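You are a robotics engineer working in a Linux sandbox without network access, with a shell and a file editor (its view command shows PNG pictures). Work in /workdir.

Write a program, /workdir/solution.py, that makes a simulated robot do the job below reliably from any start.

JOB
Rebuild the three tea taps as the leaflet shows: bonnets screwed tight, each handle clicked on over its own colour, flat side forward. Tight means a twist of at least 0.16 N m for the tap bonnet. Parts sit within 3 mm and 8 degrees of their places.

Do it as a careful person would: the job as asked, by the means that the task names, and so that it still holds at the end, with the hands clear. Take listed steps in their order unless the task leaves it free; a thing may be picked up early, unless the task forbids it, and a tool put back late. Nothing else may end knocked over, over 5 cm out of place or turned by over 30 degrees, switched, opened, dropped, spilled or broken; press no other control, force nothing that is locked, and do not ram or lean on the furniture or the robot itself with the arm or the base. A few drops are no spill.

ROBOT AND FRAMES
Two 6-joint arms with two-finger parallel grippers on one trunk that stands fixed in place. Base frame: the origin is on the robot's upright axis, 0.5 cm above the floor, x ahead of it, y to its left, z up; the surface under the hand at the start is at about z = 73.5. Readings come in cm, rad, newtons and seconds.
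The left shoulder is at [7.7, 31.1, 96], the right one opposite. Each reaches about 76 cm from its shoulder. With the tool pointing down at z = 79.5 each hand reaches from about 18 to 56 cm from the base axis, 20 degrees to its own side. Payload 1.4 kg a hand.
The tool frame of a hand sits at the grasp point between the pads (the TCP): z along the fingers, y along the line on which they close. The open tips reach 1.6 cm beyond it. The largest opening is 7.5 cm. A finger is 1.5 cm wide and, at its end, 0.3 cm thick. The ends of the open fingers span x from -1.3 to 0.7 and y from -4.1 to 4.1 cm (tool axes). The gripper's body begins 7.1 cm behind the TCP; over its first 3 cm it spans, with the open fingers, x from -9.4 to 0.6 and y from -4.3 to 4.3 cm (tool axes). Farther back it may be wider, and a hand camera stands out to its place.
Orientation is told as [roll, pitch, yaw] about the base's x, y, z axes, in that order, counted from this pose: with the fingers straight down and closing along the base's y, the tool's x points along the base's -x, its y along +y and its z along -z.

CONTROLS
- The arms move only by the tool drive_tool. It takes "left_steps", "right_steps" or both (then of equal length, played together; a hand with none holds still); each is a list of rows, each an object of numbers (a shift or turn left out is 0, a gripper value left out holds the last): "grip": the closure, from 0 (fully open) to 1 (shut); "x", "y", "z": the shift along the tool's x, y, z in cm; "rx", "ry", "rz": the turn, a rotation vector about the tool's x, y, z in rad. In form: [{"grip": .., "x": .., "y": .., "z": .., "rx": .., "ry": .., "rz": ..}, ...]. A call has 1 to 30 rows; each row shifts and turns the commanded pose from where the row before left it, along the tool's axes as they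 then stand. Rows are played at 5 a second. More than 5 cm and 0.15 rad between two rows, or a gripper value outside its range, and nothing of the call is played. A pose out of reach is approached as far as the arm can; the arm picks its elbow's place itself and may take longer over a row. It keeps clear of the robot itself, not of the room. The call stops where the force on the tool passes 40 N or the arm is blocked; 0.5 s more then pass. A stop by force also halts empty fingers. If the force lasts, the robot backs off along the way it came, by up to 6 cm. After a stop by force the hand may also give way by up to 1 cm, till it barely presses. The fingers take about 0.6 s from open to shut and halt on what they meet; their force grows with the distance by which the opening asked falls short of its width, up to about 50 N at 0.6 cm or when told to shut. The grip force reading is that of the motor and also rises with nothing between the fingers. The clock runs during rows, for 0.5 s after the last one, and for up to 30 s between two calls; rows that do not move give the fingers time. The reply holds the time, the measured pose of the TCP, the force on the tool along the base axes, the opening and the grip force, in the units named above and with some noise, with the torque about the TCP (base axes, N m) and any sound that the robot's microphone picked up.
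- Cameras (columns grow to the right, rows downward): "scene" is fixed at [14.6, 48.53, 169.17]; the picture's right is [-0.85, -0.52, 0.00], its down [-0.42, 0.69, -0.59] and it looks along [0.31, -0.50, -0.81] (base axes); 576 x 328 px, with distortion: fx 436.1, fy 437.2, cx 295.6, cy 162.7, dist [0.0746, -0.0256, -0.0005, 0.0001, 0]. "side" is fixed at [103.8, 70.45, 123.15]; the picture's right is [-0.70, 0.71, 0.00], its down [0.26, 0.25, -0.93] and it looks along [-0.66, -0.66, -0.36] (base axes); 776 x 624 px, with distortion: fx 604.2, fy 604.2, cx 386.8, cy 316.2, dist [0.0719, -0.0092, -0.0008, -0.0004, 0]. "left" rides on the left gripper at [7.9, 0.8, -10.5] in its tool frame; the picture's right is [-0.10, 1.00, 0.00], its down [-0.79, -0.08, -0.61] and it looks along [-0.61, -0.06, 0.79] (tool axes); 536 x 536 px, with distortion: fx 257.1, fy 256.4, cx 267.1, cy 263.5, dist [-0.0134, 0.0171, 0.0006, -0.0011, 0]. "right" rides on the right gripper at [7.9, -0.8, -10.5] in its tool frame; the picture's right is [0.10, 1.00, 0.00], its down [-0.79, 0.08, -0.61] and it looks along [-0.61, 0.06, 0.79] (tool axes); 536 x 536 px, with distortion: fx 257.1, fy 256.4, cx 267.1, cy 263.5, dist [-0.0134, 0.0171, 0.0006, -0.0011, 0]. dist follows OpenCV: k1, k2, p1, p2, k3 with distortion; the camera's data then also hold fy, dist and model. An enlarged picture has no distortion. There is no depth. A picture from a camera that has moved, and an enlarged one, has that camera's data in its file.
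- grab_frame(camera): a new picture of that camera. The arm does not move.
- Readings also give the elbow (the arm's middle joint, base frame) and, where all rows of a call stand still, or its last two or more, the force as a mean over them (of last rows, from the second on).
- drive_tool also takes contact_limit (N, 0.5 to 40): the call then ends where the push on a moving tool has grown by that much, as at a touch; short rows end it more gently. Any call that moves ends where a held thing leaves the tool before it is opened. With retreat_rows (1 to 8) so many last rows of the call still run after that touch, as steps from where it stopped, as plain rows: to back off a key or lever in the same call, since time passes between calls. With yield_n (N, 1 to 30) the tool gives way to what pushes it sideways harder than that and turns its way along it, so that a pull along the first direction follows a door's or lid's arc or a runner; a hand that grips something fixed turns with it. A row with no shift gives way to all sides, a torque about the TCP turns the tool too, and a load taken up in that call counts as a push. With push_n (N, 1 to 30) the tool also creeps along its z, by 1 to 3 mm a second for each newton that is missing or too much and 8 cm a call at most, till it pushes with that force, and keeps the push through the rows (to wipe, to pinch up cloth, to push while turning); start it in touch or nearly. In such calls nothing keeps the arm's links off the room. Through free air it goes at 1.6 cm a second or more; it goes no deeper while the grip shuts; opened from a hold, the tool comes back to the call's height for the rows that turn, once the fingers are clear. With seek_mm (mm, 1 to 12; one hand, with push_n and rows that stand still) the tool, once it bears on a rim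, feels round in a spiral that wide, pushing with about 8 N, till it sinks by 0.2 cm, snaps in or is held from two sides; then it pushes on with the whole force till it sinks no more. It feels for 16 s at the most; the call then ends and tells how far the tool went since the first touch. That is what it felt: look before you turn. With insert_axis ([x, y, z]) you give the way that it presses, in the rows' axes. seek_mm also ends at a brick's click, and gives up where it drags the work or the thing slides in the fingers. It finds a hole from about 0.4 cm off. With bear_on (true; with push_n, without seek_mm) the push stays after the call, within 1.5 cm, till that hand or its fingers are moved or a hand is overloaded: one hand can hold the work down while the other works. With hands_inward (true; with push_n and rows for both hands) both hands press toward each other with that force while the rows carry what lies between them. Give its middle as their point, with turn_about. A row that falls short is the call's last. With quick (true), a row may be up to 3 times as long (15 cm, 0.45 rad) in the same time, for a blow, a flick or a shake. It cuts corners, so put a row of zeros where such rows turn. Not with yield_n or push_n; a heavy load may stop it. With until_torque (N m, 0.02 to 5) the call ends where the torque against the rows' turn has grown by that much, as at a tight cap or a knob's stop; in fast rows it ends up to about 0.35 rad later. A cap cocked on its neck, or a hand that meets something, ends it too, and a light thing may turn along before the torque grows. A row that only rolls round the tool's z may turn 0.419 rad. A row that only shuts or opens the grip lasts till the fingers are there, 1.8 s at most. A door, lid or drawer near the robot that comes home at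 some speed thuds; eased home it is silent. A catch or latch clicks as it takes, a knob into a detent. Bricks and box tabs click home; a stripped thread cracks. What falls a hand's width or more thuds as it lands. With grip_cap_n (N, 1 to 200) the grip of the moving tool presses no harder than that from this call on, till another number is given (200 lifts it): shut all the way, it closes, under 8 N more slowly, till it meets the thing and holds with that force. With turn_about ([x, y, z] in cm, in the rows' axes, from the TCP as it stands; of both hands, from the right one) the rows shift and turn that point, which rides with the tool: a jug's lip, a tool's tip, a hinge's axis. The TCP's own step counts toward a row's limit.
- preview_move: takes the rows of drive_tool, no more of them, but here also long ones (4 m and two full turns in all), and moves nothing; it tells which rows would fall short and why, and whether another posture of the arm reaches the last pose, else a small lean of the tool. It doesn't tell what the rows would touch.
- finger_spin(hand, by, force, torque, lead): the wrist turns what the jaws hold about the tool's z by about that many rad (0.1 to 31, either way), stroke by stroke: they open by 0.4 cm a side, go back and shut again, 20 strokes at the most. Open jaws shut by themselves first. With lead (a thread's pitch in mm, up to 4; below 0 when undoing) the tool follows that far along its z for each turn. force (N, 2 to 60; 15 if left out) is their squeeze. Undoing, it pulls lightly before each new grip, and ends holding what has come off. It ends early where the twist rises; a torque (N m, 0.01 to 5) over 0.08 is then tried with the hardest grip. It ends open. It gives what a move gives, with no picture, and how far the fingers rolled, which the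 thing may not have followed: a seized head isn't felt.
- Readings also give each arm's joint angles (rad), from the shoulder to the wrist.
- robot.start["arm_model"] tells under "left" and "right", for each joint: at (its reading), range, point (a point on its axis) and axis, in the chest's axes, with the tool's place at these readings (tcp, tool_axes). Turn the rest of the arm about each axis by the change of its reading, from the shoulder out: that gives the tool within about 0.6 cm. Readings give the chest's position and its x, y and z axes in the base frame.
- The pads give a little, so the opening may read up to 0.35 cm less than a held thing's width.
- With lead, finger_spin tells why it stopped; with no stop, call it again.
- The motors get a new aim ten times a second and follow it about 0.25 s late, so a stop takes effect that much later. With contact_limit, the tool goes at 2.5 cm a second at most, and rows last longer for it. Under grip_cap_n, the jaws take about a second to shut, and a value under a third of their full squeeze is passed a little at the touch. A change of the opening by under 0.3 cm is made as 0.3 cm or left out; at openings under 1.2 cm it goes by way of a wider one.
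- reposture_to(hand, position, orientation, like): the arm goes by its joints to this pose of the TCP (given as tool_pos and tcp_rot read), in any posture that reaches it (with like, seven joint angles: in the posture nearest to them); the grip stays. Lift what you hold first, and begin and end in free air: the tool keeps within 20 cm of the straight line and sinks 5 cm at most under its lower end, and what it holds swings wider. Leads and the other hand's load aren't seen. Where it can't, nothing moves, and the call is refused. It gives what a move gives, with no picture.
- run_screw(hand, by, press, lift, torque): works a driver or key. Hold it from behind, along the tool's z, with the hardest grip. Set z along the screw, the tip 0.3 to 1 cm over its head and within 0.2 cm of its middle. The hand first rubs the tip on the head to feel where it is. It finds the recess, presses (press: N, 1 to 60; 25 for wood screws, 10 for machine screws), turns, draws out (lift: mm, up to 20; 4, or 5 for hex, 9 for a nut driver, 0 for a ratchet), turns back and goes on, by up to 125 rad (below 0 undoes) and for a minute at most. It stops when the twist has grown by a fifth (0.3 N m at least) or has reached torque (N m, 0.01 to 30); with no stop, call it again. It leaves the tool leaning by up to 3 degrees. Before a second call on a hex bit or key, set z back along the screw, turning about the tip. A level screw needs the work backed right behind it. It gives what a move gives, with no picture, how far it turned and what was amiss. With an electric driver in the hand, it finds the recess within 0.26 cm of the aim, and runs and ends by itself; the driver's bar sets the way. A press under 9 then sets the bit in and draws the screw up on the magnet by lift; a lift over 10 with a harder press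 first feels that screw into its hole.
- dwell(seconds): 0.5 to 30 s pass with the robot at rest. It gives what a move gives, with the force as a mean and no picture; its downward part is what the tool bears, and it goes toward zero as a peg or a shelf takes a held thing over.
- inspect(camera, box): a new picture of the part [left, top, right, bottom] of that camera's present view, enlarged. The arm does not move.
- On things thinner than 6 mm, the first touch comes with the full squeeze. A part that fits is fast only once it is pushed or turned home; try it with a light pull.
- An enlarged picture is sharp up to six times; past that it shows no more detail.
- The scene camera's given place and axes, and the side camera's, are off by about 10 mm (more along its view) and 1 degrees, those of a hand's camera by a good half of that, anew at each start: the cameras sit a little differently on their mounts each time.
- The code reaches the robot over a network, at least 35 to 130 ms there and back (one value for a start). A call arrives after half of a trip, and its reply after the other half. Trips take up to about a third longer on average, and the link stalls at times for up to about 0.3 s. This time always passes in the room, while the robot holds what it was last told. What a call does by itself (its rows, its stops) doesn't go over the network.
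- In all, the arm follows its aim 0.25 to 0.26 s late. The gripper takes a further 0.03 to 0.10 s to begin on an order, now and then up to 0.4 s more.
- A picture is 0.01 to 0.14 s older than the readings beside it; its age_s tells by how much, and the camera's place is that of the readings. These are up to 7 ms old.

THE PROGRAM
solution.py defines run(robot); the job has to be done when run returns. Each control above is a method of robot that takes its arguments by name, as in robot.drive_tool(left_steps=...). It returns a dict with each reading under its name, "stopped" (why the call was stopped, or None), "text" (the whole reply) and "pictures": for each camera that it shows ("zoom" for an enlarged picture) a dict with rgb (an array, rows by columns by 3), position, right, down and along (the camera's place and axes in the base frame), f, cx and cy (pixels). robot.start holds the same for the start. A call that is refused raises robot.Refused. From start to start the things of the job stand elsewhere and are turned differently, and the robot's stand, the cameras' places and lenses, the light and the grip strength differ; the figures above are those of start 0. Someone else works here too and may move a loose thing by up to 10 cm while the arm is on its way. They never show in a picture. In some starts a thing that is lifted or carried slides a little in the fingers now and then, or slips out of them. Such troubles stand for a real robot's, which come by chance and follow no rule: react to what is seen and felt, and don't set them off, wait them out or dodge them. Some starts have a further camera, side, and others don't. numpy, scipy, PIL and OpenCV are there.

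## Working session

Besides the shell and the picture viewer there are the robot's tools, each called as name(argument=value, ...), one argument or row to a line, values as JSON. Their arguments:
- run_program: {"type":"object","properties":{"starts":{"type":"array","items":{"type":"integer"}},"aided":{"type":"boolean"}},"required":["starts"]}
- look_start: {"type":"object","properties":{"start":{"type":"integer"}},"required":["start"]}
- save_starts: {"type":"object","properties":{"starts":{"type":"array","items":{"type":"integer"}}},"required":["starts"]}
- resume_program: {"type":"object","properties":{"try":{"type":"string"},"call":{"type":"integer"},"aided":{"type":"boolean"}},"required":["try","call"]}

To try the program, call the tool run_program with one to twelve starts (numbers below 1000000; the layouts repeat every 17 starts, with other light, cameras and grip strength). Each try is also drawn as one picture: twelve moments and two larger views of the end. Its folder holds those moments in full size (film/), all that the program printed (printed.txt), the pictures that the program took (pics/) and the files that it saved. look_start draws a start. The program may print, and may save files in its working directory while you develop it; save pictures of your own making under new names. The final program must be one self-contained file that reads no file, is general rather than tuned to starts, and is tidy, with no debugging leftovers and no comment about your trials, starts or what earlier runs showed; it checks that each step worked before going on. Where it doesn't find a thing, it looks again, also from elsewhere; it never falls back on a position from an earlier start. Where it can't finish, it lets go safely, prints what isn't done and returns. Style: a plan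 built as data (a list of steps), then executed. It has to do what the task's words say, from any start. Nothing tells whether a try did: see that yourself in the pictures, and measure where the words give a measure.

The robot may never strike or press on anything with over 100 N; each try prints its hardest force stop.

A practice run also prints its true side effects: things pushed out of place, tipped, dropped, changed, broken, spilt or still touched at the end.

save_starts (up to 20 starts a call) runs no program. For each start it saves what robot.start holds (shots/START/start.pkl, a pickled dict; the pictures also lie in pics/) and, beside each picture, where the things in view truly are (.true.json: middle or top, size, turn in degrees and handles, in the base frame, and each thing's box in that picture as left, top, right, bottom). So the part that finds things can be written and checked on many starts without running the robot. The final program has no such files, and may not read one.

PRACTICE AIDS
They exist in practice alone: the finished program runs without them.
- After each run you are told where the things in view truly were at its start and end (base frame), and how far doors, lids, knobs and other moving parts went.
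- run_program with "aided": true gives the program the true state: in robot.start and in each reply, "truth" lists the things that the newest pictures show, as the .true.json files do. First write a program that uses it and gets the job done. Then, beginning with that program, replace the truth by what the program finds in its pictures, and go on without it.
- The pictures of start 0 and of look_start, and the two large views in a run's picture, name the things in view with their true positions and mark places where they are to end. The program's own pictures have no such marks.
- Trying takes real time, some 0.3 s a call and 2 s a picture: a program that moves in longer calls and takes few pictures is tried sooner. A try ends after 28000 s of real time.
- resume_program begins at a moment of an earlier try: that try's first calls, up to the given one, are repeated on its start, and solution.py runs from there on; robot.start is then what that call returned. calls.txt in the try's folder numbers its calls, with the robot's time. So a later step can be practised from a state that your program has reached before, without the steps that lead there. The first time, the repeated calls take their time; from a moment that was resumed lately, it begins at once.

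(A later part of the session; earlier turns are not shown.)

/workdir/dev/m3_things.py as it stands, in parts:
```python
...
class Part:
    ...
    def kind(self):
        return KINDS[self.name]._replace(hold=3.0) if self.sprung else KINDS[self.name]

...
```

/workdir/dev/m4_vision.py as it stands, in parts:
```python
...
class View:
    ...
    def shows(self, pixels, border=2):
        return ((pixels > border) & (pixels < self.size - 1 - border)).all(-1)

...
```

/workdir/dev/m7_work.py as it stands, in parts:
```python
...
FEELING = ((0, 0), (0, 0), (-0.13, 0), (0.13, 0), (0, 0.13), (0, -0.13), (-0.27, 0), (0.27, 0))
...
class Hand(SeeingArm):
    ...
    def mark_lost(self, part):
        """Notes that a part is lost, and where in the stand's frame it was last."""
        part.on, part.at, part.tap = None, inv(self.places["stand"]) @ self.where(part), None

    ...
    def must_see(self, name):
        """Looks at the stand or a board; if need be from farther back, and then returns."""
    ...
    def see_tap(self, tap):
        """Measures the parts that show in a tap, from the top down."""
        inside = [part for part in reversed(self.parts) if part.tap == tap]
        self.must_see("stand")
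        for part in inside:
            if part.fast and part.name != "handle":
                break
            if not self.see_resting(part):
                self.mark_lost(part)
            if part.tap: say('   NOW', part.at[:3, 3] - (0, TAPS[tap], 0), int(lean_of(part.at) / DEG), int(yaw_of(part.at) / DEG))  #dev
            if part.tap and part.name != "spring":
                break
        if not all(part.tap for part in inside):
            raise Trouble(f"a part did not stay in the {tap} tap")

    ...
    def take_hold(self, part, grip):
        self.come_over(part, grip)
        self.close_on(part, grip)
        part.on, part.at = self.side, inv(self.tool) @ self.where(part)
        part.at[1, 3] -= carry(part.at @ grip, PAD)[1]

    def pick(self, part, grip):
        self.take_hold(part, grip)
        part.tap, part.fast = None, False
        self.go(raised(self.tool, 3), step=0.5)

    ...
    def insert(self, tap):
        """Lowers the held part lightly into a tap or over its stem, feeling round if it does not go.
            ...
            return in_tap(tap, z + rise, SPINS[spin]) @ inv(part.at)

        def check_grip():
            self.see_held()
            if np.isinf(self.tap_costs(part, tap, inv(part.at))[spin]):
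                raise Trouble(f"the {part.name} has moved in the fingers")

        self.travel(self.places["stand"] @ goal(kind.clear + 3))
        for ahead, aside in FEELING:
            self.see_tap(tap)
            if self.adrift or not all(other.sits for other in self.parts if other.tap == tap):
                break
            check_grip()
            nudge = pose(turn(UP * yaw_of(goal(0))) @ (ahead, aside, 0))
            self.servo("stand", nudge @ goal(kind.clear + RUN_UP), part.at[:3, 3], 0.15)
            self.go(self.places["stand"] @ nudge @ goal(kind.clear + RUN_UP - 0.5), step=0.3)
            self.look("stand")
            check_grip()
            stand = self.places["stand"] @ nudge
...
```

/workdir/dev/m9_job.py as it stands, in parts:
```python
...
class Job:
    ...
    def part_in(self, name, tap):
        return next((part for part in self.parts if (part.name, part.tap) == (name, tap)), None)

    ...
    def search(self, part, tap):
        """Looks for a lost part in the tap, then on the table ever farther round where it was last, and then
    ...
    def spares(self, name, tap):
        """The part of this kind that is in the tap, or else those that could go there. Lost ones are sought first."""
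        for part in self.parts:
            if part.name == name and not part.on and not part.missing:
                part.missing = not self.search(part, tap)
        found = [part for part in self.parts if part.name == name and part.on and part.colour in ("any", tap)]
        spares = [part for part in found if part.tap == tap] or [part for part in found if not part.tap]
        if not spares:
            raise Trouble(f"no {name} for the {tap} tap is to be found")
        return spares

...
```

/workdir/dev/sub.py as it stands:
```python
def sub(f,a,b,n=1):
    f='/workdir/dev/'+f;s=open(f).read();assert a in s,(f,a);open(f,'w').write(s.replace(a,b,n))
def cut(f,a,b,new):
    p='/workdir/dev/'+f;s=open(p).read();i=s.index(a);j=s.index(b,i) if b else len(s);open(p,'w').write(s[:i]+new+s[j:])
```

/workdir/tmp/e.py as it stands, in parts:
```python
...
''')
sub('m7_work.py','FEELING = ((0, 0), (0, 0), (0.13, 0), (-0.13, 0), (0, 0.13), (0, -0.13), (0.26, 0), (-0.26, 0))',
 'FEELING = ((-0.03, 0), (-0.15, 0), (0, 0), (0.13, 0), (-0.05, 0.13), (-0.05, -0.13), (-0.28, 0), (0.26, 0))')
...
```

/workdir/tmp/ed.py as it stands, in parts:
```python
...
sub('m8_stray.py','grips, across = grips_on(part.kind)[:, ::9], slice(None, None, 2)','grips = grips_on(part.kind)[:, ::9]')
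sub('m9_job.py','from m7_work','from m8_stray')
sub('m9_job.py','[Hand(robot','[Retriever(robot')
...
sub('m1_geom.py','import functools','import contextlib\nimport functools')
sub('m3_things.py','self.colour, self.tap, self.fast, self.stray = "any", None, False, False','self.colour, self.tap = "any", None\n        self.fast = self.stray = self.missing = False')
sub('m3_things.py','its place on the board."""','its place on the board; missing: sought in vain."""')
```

```bash
cd /workdir && sed -n 912,1050p runs/041_start351/out.txt | grep -v "look\|servo\|REGAIN\|steer\|lower" | sed 's/  */ /g' | cut -c1-160 | head -60; python3 dev/v.py 041_start351 1081 1082 -c 2 -h 500
```

```text
STEP 17 call 1062 fit bonnet green attempt 0
 EASIEST right 11 8 10 0.20
 examine 1067 bonnet peg board 0.49 520 moved [-0.07 0.02 0.11] [-0.06 0.2 0. ] alt 0 TRUE [37.2, -39.2, 75.8] tilt 0 yaw -113.0 d [ 0.1 -0.6 0. ]
 closed 1076 4.05 [-0.01 0.03 0.01]
 examine 1081 spring stand 0.45 186 moved [ 0.05 -0.02 -0.07] [ 0.35 0.2 -3.3 ] alt 0 TRUE [49.6, -15.7, 83.8] tilt 0 yaw -144.0 d [0.1 0.3 0. ]
 NOW [0.04 0.01 9.18] 0 -48
 examine 1082 stem stand 0.69 50 moved [ 0.29 0.31 -0.11] [ 0.26 8.19 49.35] alt 27 TRUE [49.7, -15.7, 84.2] tilt 0 yaw -140.0 d [ 0.4 0.4 -0.2]
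 NOW [0.16 0.07 8.8 ] 9 0
TROUBLE 1082 the bonnet does not go into the green tap
STEP 17 call 1083 fit bonnet green attempt 1
 EASIEST left 3 48 -40 1.40
 examine 1096 stem stand 0.76 85 moved [-0.42 -0.09 0.23] [ 2.67 -9.52 0.64] alt 3 TRUE [49.7, -15.7, 84.2] tilt 0 yaw -140.0 d [ 0. -0.2 0.3]
 closed 1102 0.69 [-0.05 -0.04 0.23]
 examine 1107 spring stand 0.08 220 moved [-0.02 -0.01 -0.31] [ 0.3 -0.49 -1.42] alt 0 TRUE [49.6, -15.8, 88.2] tilt 1 yaw -153.0 d [ 0.1 -0.2 -4.5]
TROUBLE 1107 a part did not stay in the green tap
STEP 17 call 1108 fit bonnet green attempt 2
 examine 1115 stem left 0.60 144 moved [ 0.03 -0.04 0.01] [ 0.22 0.39 -0. ] alt 0 TRUE [49.4, -15.7, 88.0] tilt 1 yaw -151.0 d [ 0.1 -0.3 0.3]
 examine 1122 stem left 0.63 143 moved [ 0. 0. -0.] [0.17 0.19 0. ] alt 0 TRUE [49.6, -15.8, 86.5] tilt 0 yaw -151.0 d [ 0.1 -0.3 0.3]
 LOWERED 0 0 8.93
 examine 1136 stem left 0.67 15 moved [-0.17 0.26 0.02] [ 8.99 6.42 -0.02] alt 3 TRUE [49.8, -15.7, 84.2] tilt 0 yaw -151.0 d [-0.1 -0.1 0.2]
 examine 1142 stem stand 0.66 102 moved [ 0.04 -0.07 -0.01] [1.3 0.83 0. ] alt 0 TRUE [49.8, -15.7, 84.2] tilt 0 yaw -151.0 d [ 0.1 -0.5 0.3]
 NOW [ 0.17 -0.07 8.97] 1 -10
 SEARCH spring [ 0.04 -9.49 9.18]
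 examine 1146 spring stand 0.48 133 moved [0.06 0.04 0.15] [-0.45 1.48 -3.98] alt 0 TRUE [49.8, -15.7, 83.8] tilt 0 yaw -154.0 d [-0.1 -0. 0.3]
 examine 1153 spring stand 0.48 190 moved [ 0.03 -0.05 -0.14] [ 0.42 -1.91 -3.74] alt 0 TRUE [49.8, -15.7, 83.8] tilt 0 yaw -154.0 d [-0. 0.2 0.2]
 NOW [ 0.1 -0. 9.37] 0 -56
 examine 1154 stem stand 0.68 52 moved [ 0.33 0.24 -0.2 ] [-3.22 7.91 11.34] alt 28 TRUE [49.8, -15.7, 84.2] tilt 0 yaw -151.0 d [ 0.4 0.4 -0.2]
 NOW [0.28 0.07 8.8 ] 8 1
TROUBLE 1154 the bonnet does not go into the green tap
STEP 17 call 1155 fit bonnet green attempt 3
 EASIEST left 3 58 -10 1.70
 examine 1168 stem stand 0.72 77 moved [-0.3 -0.2 0.2] [ 3.65 -7.17 -0.14] alt 0 TRUE [49.8, -15.7, 84.2] tilt 0 yaw -151.0 d [ 0.2 -0.4 0.3]
 closed 1181 1.39 [ 0.12 -0.01 -0.07]
TROUBLE 1183 the fingers missed the stem
STEP 17 call 1184 fit bonnet green attempt 4
 examine 1195 spring stand 0.45 218 moved [ 0.08 -0.1 -0.04] [ 0.37 0.29 -0.98] alt 0 TRUE [49.8, -15.8, 83.8] tilt 0 yaw -153.0 d [0.1 0.2 0.2]
 NOW [ 0.18 -0.09 9.33] 0 -57
 examine 1196 stem stand 0.72 56 moved [ 0.22 0.2 -0.09] [-5.97 6.05 -0.57] alt 14 TRUE [49.7, -15.8, 84.2] tilt 0 yaw -148.0 d [ 0.4 0.5 -0.1]
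 NOW [0.24 0. 8.91] 9 0
TROUBLE 1196 the bonnet does not go into the green tap
STEP 17 call 1197 fit bonnet green attempt 5
 EASIEST left 3 48 -40 1.39
 examine 1211 stem stand 0.68 79 moved [-0.31 -0.19 0.09] [ 4.99 -7.55 0.17] alt 0 TRUE [49.7, -15.8, 84.2] tilt 0 yaw -148.0 d [ 0.1 -0.3 0.4]
 closed 1217 0.69 [-0.02 -0.06 0.32]
 examine 1222 spring stand 0.09 233 moved [ 0.01 0.03 -0.49] [-0.75 0.21 0.22] alt 0 TRUE [50.0, -16.0, 88.6] tilt 0 yaw -154.0 d [-0.1 -0.1 -4.8]
TROUBLE 1222 a part did not stay in the green tap
 examine 1225 stem left 0.59 146 moved [ 0.01 -0.01 0.08] [ 0.52 0.82 -0. ] alt 0 TRUE [49.9, -15.8, 93.4] tilt 0 yaw -149.0 d [-0. -0.3 0.3]
 LAY 100.56 99 -4
 examine 1242 stem stand 0.59 184 moved [-0.18 0.02 -0.8 ] [-8.54 13.51 3.78] alt 0 TRUE [32.1, 16.1, 74.3] tilt 98 yaw -54.0 d [-0.4 -0.1 -0.3]
 examine 1247 bonnet right 0.52 435 moved [-0.01 -0.02 0. ] [0.14 0.28 0. ] alt 0 TRUE [26.0, -37.5, 96.6] tilt 3 yaw -100.0 d [ 0.2 -0.6 0.1]
 LAY 1.20 0 0
 examine 1261 bonnet peg board 0.45 510 moved [0.04 0.02 0.09] [ 0.17 -0.52 0. ] alt 0 TRUE [32.1, -16.6, 75.0] tilt 0 yaw -71.0 d [-0.2 0.6 0.1]
STEP 19 call 1270 fit handle red attempt 0
 SEARCH spring [ 0.18 -9.59 9.33]
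```

View /workdir/tmp/a.png

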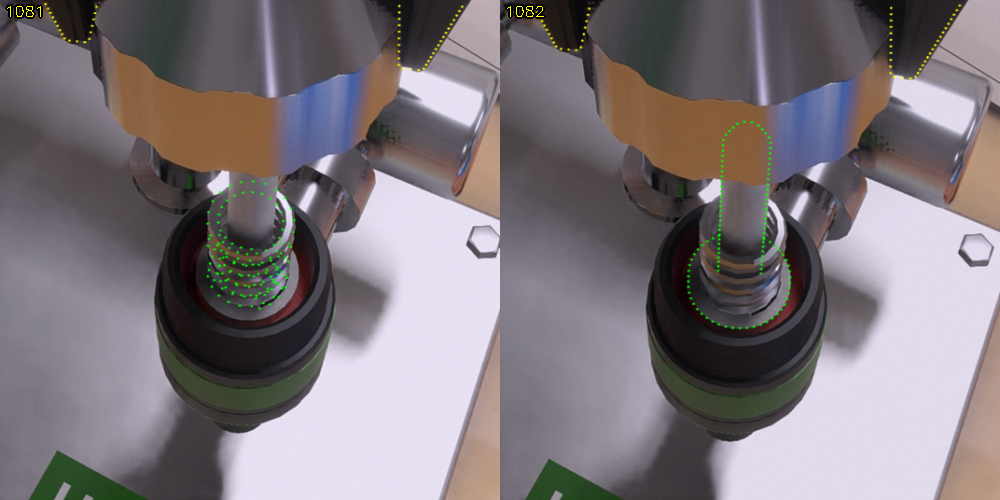

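```bash
cd /workdir && grep -n "merit" -B3 -A3 dev/m4_vision.py | head -30; cat > /tmp/hov.py <<'EOF'
import sys,re,glob,numpy as np,collections
S=collections.defaultdict(list)
for d in sorted(glob.glob('/workdir/runs/'+sys.argv[1])):
    held=False
    for l in open(d+'/out.txt'):
        w=l.split()
        if not w: continue
        if w[0]=='STEP': step=w[4]+' '+w[5];pend=[]
        if w[0]=='closed': pend=[]
        if w[0]=='examine' and w[3]=='stand': pend.append([d[-3:],int(w[1]),w[2],float(w[4]),int(w[5]),int(w[w.index('alt')+1])])
        if w[0]=='NOW' and pend: pend[-1].append(int(w[-2]));pend[-1].append(float(l.split(']')[0].split()[-1]))
        if w[0]=='examine' and w[3] in('left','right'):
            for p in pend: S[step,p[2]].append(p)
            pend=[]
for k,G in S.items():
    print(k,len(G),'support',sorted(p[3] for p in G)[:5],'count',sorted(p[4] for p in G)[:5],'alts',[(p[0],p[1],p[5]) for p in G if p[5]],'lean',sorted(p[6] for p in G if len(p)>6)[-5:],'z',sorted(p[7] for p in G if len(p)>6)[-3:])
EOF
python3 /tmp/hov.py '041_*'
```

```text
9-    """A shape's pose, the share of its edges that the picture shows there, and how many points they have."""
10-
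11-    @property
12:    def merit(self):
13-        return self.support * min(self.count / 60, 1)
14-
15-
--
120-
121-def locate(shape, guess, cov, sight, reach):
122-    """The best fit of a shape whose image may lie up to reach pixels from the guess."""
123:    def merit(fit):
124-        gone = to_twist(inv(guess) @ fit.pose)
125-        return fit.support - 0.015 * np.sqrt(gone @ inv(cov) @ gone)
126-
127-    fits = [refine(shape, guess, cov, [sight], start, spacing=6) for start in [guess, *slide(shape, guess, sight, reach)]]
128:    return refine(shape, guess, cov, [sight], max(fits, key=merit).pose, (2, 1.2, 0.8))
129-
130-
131-def sweep(shape, rests, cells, sight, slack):
('seat plug', 'plug') 37 support [0.51, 0.54, 0.58, 0.6, 0.6] count [37, 51, 52, 57, 58] alts [('351', 271, 2), ('355', 244, 2), ('359', 261, 1)] lean [4, 6, 6, 6, 6] z [9.31, 9.31, 9.31]
('fit spring', 'stem') 36 support [0.67, 0.7, 0.75, 0.76, 0.77] count [155, 159, 160, 161, 161] alts [] lean [0, 0, 0, 0, 0] z [9.09, 9.09, 9.11]
('fit bonnet', 'spring') 36 support [0.09, 0.37, 0.41, 0.44, 0.44] count [130, 134, 135, 151, 158] alts [] lean [2, 2, 2, 2, 3] z [9.31, 9.34, 9.35]
('fit bonnet', 'stem') 36 support [0.59, 0.61, 0.66, 0.67, 0.68] count [57, 67, 71, 71, 74] alts [] lean [0, 0, 0, 0, 0] z [9.09, 9.09, 9.1]
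```

```bash
cd /workdir && python3 - <<'EOF'
import sys; sys.path.insert(0,'dev')
from sub import *
sub('m7_work.py','"""Measures the parts that show in a tap, from the top down."""','"""Measures the parts that show in a tap, from the top down. Past a held part only the first shows."""')
sub('m7_work.py','if part.tap and part.name != "spring":','if part.tap and (part.name != "spring" or self.held):')
sub('m7_work.py','''        for ahead, aside in FEELING:
            self.see_tap(tap)
''','''        for tries, (ahead, aside) in enumerate(FEELING):
            if part.name == "stem" and tries < 3:
                self.must_see("stand")
            else:
                self.see_tap(tap)
''')
sub('m3_things.py','_replace(hold=3.0)','_replace(hold=3.15)')
cut('m9_job.py','''        for part in self.parts:
            if part.name == name and not part.on''','        if not spares:','''        if inside := self.part_in(name, tap):
            return [inside]
        wanted = [part for part in self.parts if part.name == name and part.colour in ("any", tap)]
        for part in wanted:
            if not (part.on or part.missing):
                part.missing = not self.search(part, tap)
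        spares = [part for part in wanted if part.tap == tap] or [part for part in wanted if part.on and not part.tap]
''')
sub('m7_work.py','''        self.take_hold(part, grip)
        part.tap, part.fast = None, False
''','''        """Lifts a part, and with it what sits on it in its tap."""
        self.take_hold(part, grip)
        for other in self.parts[self.parts.index(part) + 1:]:
            if part.tap and other.tap == part.tap:
                self.mark_lost(other)
        part.tap, part.fast = None, False
''')
EOF
cat dev/x6.py; sed -n '/def spares/,/def fetch/p' dev/m9_job.py
```

```text
# experiment: open the fingers on the way, to practise recovery
BUDGET = 3600
_rng = np.random.default_rng()
_play, _pick = Hand.play, Hand.pick
_drops = {n: int(_rng.integers(3)) for n in KINDS}
_drops2 = {n: int(_rng.integers(6)) for n in KINDS}
_count = {n: -1 for n in KINDS}
def pick(self, part, grip):
    fresh = not part.stray and not part.tap
    _pick(self, part, grip)
    if fresh:
        _count[part.name] += 1
        self.armed = _count[part.name] in (_drops[part.name], _drops2[part.name])
def play(self, aims, opening=None, **options):
    if getattr(self, 'armed', 0) and self.held:
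        self.armed = False
        k = max(1, int(len(aims) * _rng.uniform(0, 0.65)))
        _play(self, aims[:k], opening, **options)
        say('   DROP', len(LOG), self.held.name, k, len(aims), carry(inv(self.places['stand']) @ self.tool, PAD))
        Arm.play(self, aims[k:k + 1], self.opening + 1.0)
        Arm.play(self, [self.aim] * 3, 0.0)
        self.lose(self.held, 'was dropped on purpose')
    _play(self, aims, opening, **options)
Hand.play, Hand.pick = play, pick
    def spares(self, name, tap):
        """The part of this kind that is in the tap, or else those that could go there. Lost ones are sought first."""
        if inside := self.part_in(name, tap):
            return [inside]
        wanted = [part for part in self.parts if part.name == name and part.colour in ("any", tap)]
        for part in wanted:
            if not (part.on or part.missing):
                part.missing = not self.search(part, tap)
        spares = [part for part in wanted if part.tap == tap] or [part for part in wanted if part.on and not part.tap]
        if not spares:
            raise Trouble(f"no {name} for the {tap} tap is to be found")
        return spares

    def fetch(self, name, tap, taps):
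```

```bash
cd /workdir; ls; ls dev; cat dev/build.py
```

```text
dev
mont.py
pics
runs
shots
solution.py
start0
t.py
tmp
aims.py
alts.py
alts2.py
ba.py
base0.py
bias.py
brief.py
build.py
cover.py
devlog.py
drift.py
dry.py
entry.py
entry2.py
feel.py
fling.py
fr.py
fr2.py
fr3.py
gone.py
lag.py
lat.py
m1_geom.py
m2_shape.py
m3_things.py
m4_vision.py
m5_arm.py
m6_hand.py
m7_work.py
m8_stray.py
m9_job.py
offl.py
old
oor.py
oor2.py
pm.py
r1.py
rec.py
rel.py
rel2.py
rel3.py
sink.py
snap.py
spr.py
st.sh
stands.py
steer.py
sub.py
sum.py
swsup.py
track.py
util.py
v.py
when.py
x1.py
x10.py
x2.py
x3.py
x4.py
x5.py
x6.py
x7.py
x8.py
x9.py
"""python3 dev/build.py [final | dev | experiment.py] [RUN CALL]: joins the modules into solution.py (with RUN CALL: for resume_program)"""
import sys,glob,re,pickle,base64
D='/workdir/dev/';mode=sys.argv[1] if len(sys.argv)>1 else 'dev'
out=[]
for f in sorted(glob.glob(D+'m[0-9]*.py')):
    L=[l for l in open(f).read().split('\n') if not re.match(r'from m\d\w* import \*',l)]
    if mode=='final': L=[l for l in L if not l.endswith('#dev')]
    out.append('\n'.join(L).strip('\n'))
    if mode!='final' and f.endswith('m1_geom.py'): out.append(open(D+'devlog.py').read())
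if mode not in('final','dev'): out.append(open(D+mode).read())
if len(sys.argv)>2:
    s=pickle.load(open(f'/workdir/runs/{sys.argv[2]}/snaps.pkl','rb'))[int(sys.argv[3])]
    out.append('import base64\nRESUME=_pk.loads(base64.b64decode(%r))'%base64.b64encode(s))
if mode!='final': out.append('''_run=run
class _Proxy:
    def __init__(s,r,start): s._r=r;s.start=start
    def __getattr__(s,k): return getattr(s._r,k)
def run(robot):
    import traceback
    if RESUME:
        st=RESUME[3]
        for p in st['pictures'].values(): p['rgb']=np.zeros(p['rgb'],np.uint8)
        robot=_Proxy(robot,st)
    try: _run(robot)
    except (Exception,Budget): say(traceback.format_exc());print(traceback.format_exc()[-600:])
    finally: save_log()''')
open('/workdir/solution.py','w').write('\n\n\n'.join(out)+'\n')
compile(open('/workdir/solution.py').read(),'solution.py','exec')
```

```bash
cd /workdir; cat dev/m9_job.py
```

```text
from m8_stray import *  #dev

# ---------------------------------------------------------------- the job

Step = namedtuple("Step", "action part tap")
PLAN = [
    Step("survey", None, None),
    *(Step("fit", "plug", tap) for tap in reversed(TAPS)),
    *(Step("seat", "plug", tap) for tap in TAPS),
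    *(Step("fit", "stem", tap) for tap in reversed(TAPS)),
    *(Step("fit", "spring", tap) for tap in reversed(TAPS)),
    *(Step(action, "bonnet", tap) for tap in TAPS for action in ("fit", "tighten")),
    *(Step(action, "handle", tap) for tap in TAPS for action in ("fit", "click")),
]
ATTEMPTS = 6
# Searching: tiles along a side, how far (cm) the camera stands aside, and the margin that a fit has to have.
SWEEPS = ((3, 0, 0.1), (3, 14, 0.08), (9, -12, 0.14))
CALIBRATION_POSES = ((32, 25, 96, 0, -5), (34, 30, 92, 0, -15), (30, 20, 94, -20, -10))
SURVEY_POSES = ((34, 18, 98, 0, 25), (38, 26, 100, 0, 20), (36, 8, 100, -10, 20), (42, 20, 96, 0, 20), (30, 30, 102, 0, 15))


class Job:
    def __init__(self, robot):
        self.robot = robot
        self.parts = [Part(name, kind.board, pose((kind.column, y, BOARD_TOP[kind.board])))
                      for name, kind in KINDS.items() for y in BOARD_ROWS]
        self.hands = [Retriever(robot, side, self.parts) for side in ("left", "right")]

    def use(self, hand):
        for other in self.hands:
            if other is not hand:
                other.park()
        return hand

    def free_hands(self):
        """The empty hands. If there is none, one lays its part down."""
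        if all(hand.held for hand in self.hands):
            self.use(self.hands[0]).lay_down(TAPS)
        return [hand for hand in self.hands if not hand.held]

    def easiest(self, parts, costs_of, limit=np.inf):
        """The hand, part and grip with the least cost, or None if that is not under the limit."""
        costs, hand, part = min(((costs_of(hand, part), hand, part) for hand in self.free_hands() for part in parts),
                                key=lambda option: option[0].min())
        say('   EASIEST', hand.side, self.parts.index(part), cheapest(costs)[0] * 5 - 177, cheapest(costs)[1] * 10 - 180, costs.min())  #dev
        if costs.min() < limit:
            return self.use(hand), part, grips_on(part.kind)[cheapest(costs)]

    def part_in(self, name, tap):
        return next((part for part in self.parts if (part.name, part.tap) == (name, tap)), None)

    def survey(self, *_):
        """Finds the cameras' mounts, the stand, the boards and the handles' colours."""
        for hand, board in zip(self.hands, BOARD_TOP):
            for spot in CALIBRATION_POSES:
                hand.stand_at(*spot, FULL_OPENING)
                if hand.calibrate():
                    break
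            else:
                raise Trouble(f"the {hand.side} camera does not show its fingers")
            missing = [board, "stand"]
            for spot in SURVEY_POSES:
                self.use(hand).stand_at(*spot, 0)
                view = hand.picture()
                missing = [name for name in missing if not hand.find(name, view)]
                if not missing:
                    break
            else:
                raise Trouble(f"the {missing[0]} is not found")
        for hand, other in itertools.permutations(self.hands):
            for name, at in list(other.places.items()):
                hand.places.setdefault(name, hand.places["stand"] @ inv(other.places["stand"]) @ at)
        if not any(self.read_colours(self.hands[1], spot) for spot in SURVEY_POSES):
            raise Trouble("the handles' colours can't be told")

    def read_colours(self, hand, spot):
        """Tells the handles apart by the colours that they show from this spot, if these leave no doubt."""
        hand.stand_at(*spot, FULL_OPENING)
        hand.look("peg board")
        handles = [part for part in self.parts if part.name == "handle"]
        spots = [(0, y, z) for y in (-0.7, 0, 0.7) for z in np.linspace(1, 6, 8)]
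        seen = hand.colours(np.vstack([carry(hand.where(part), spots) for part in handles]))
        seen = unit(seen.reshape(len(handles), -1, 3).sum(1))
        match, order = max(((seen * unit([TINTS[c] for c in order])).sum(), order) for order in itertools.permutations(TAPS))
        say('colours', order, match, seen.ravel())  #dev
        for part, colour in zip(handles, order):
            part.colour = colour if match > 0.85 * len(handles) else "any"
        return handles[0].colour != "any"

    def search(self, part, tap):
        """Looks for a lost part in the tap, then on the table ever farther round where it was last, and then
        again from other places. Tells whether it is found within reach."""
        def hand_over(place, aside):
            hand = self.use(max(self.free_hands(), key=lambda hand: hand.outward * carry(hand.places["stand"], place)[1]))
            hand.peer_at(carry(hand.places["stand"], place), aside)
            return hand

        def in_the_tap():
            if self.part_in(part.name, tap):
                return False
            hand = hand_over((0, TAPS[tap], 0), 0)
            return hand.confirm(part, hand.places["stand"] @ in_tap(tap, part.kind.seat, yaw_of(part.at)), 0.06, tap)

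        def on_the_table(count, aside, margin):
            for place in carry(last, part.middle) * (1, 1, 0) + square(TILE - 1, count):
                x, y, _ = carry(self.hands[0].places["stand"], place)
                if 16 < x < 76 and abs(y) < 58:
                    hand = hand_over(place, aside)
                    fit = hand.scan(part, carry(hand.places["stand"], place))
                    if fit.support > part.kind.support + margin / 2 and hand.confirm(part, fit.pose, margin):
                        if any(np.isfinite(other.grip_costs(part, other.where(part))).any() for other in self.hands):
                            return True
                        part.on, part.at = None, last
            return False

        say('   SEARCH', part.name, part.at[:3, 3])  #dev
        last = part.at
        return in_the_tap() or any(on_the_table(*sweep) for sweep in SWEEPS)

    def spares(self, name, tap):
        """The part of this kind that is in the tap, or else those that could go there. Lost ones are sought first."""
        if inside := self.part_in(name, tap):
            return [inside]
        wanted = [part for part in self.parts if part.name == name and part.colour in ("any", tap)]
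        for part in wanted:
            if not (part.on or part.missing):
                part.missing = not self.search(part, tap)
        spares = [part for part in wanted if part.tap == tap] or [part for part in wanted if part.on and not part.tap]
        if not spares:
            raise Trouble(f"no {name} for the {tap} tap is to be found")
        return spares

    def fetch(self, name, tap, taps):
        """Gets a part for a tap into a hand, in a grip that is good for all these taps. Gives that hand."""
        for _ in range(5):
            spares = self.spares(name, tap)
            hand = next((hand for hand in self.hands if hand.held in spares), None) or self.take_up(spares, taps)
            if np.isfinite(hand.putting_costs(hand.held, taps, inv(hand.held.at))):
                return self.use(hand)
            self.use(hand).lay_down(taps)
        raise Trouble(f"the {name} can't be taken the right way up")

    def take_up(self, spares, taps):
        """Picks the part that is easiest to bring to the taps, straight or else by way of the table."""
        sample, grips = spares[0], grips_on(spares[0].kind)[:, :18:9]
        ways = ((lambda hand: np.tile(hand.putting_costs(sample, taps, grips).repeat(9, axis=1), 2), REGRIP_COST),
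                (lambda hand: hand.detours(sample, taps)[2], np.inf))
        for costs_of, limit in ways:
            onward = {hand: costs_of(hand) for hand in self.hands}
            if choice := self.easiest(spares, lambda hand, part: hand.grip_costs(part, hand.where(part)) + onward[hand], limit):
                hand, part, grip = choice
                hand.pick(part, grip)
                return hand
        for hand in self.hands:
            if hand.held:
                self.use(hand).lay_down(TAPS)
        raise Trouble(f"no hand can take the {sample.name}")

    def fit(self, name, tap):
        """Brings a part to its tap, or sets the one that is askew in it in afresh. A spring makes way for its stem."""
        if self.spares(name, tap)[0].sits:
            return
        if name == "stem" and self.part_in("spring", tap) and not self.part_in("stem", tap):
            self.fetch("spring", tap, [tap]).lay_down([tap])
        hand = self.fetch(name, tap, [tap])
        part, stem, seat = hand.held, self.part_in("stem", tap), hand.insert(tap)
        if name == "spring":
            stem.sprung = True
            hand.ease_down(seat, stem)
        else:
            hand.relax()
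        hand.leave_in(tap)
        if not part.sits:
            raise Trouble(f"the {name} is askew in the {tap} tap")

    def seat(self, name, tap):
        """Pushes a plug down to the bottom of its tap, with a stem."""
        part = self.part_in(name, tap)
        if not part.fast:
            self.fetch("stem", tap, TAPS).press_home(part)
            part.fast = not part.proud
        if not part.fast:
            raise Trouble(f"the plug sticks in the {tap} tap")

    def reach(self, part, costs_of):
        """The hand and grip that are best for working on a part in its tap."""
        if choice := self.easiest([part], costs_of):
            return choice[::2]
        raise Trouble(f"no hand reaches the {part.name} of the {part.tap} tap")

    def tighten(self, name, tap):
        def stroke_costs(hand, part):
            costs = hand.grip_costs(part, hand.where(part))
            return np.max([np.roll(costs, k, axis=1) for k in range(round(STROKE / np.ptp(SPINS[:2])) + 1)], axis=0)

        part = self.part_in(name, tap)
        if not part.fast:
            part.at = in_tap(tap, part.at[2, 3])
            hand, grip = self.reach(part, stroke_costs)
            tight = hand.screw(part, grip)
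            hand.see_tap(tap)
            part.fast = tight and not part.proud
            say('   TIGHT', tight)  #dev
        if not part.fast:
            raise Trouble(f"the bonnet of the {tap} tap is not tight")
        part.at = in_tap(tap, part.kind.seat)

    def click(self, name, tap):
        """Clicks a handle on. One that has clicked on askew is pulled off, to be fitted afresh."""
        def turning_costs(hand, part):
            straight = hand.where(part) @ flat_pose(0, 0, 0, -wrap(yaw_of(part.at), np.pi))
            return hand.grip_costs(part, hand.where(part)) + hand.grip_costs(part, straight)

        def done():
            return part.fast and abs(wrap(yaw_of(part.at), np.pi)) < 5 * DEG

        part = self.part_in(name, tap)
        if not done():
            hand, grip = self.reach(part, turning_costs)
            (hand.pick if part.fast else hand.click_on)(part, grip)
        if not done():
            raise Trouble(f"the {tap} handle is not clicked on straight")

    def carry_out(self, step):
        """Tries a step a few times, after making good what has come undone at its tap. Tells whether it worked."""
        steps = [other for other in PLAN[:PLAN.index(step) + 1] if other.tap == step.tap]
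        for attempt in range(ATTEMPTS):
            note_step(self, step, attempt)  #dev
            try:
                for hand in self.hands if attempt else ():
                    hand.back_off()
                for other in steps:
                    getattr(self, other.action)(other.part, other.tap)
                return True
            except (Trouble, self.robot.Refused) as trouble:
                problem = trouble
                say('TROUBLE', len(LOG) - 1, problem)  #dev
        print("Giving up on a step:", problem)
        self.clear_hands()
        return False

    def clear_hands(self):
        """Lays down what the hands hold and takes them away from the work."""
        for hand in self.hands * 2:
            with contextlib.suppress(Trouble, self.robot.Refused):
                hand.back_off()
                if hand.held:
                    self.use(hand).lay_down(TAPS)
                hand.park()


def run(robot):
    job, undone = Job(robot), []
    for step in PLAN:
        if dev_skip(job, step): continue  #dev
        if any(failed.tap in (None, step.tap) for failed in undone) or not job.carry_out(step):
            undone.append(step)
    job.clear_hands()
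    for step in undone:
        print("Not done:", *filter(None, (step.action, step.tap, step.part)))
```

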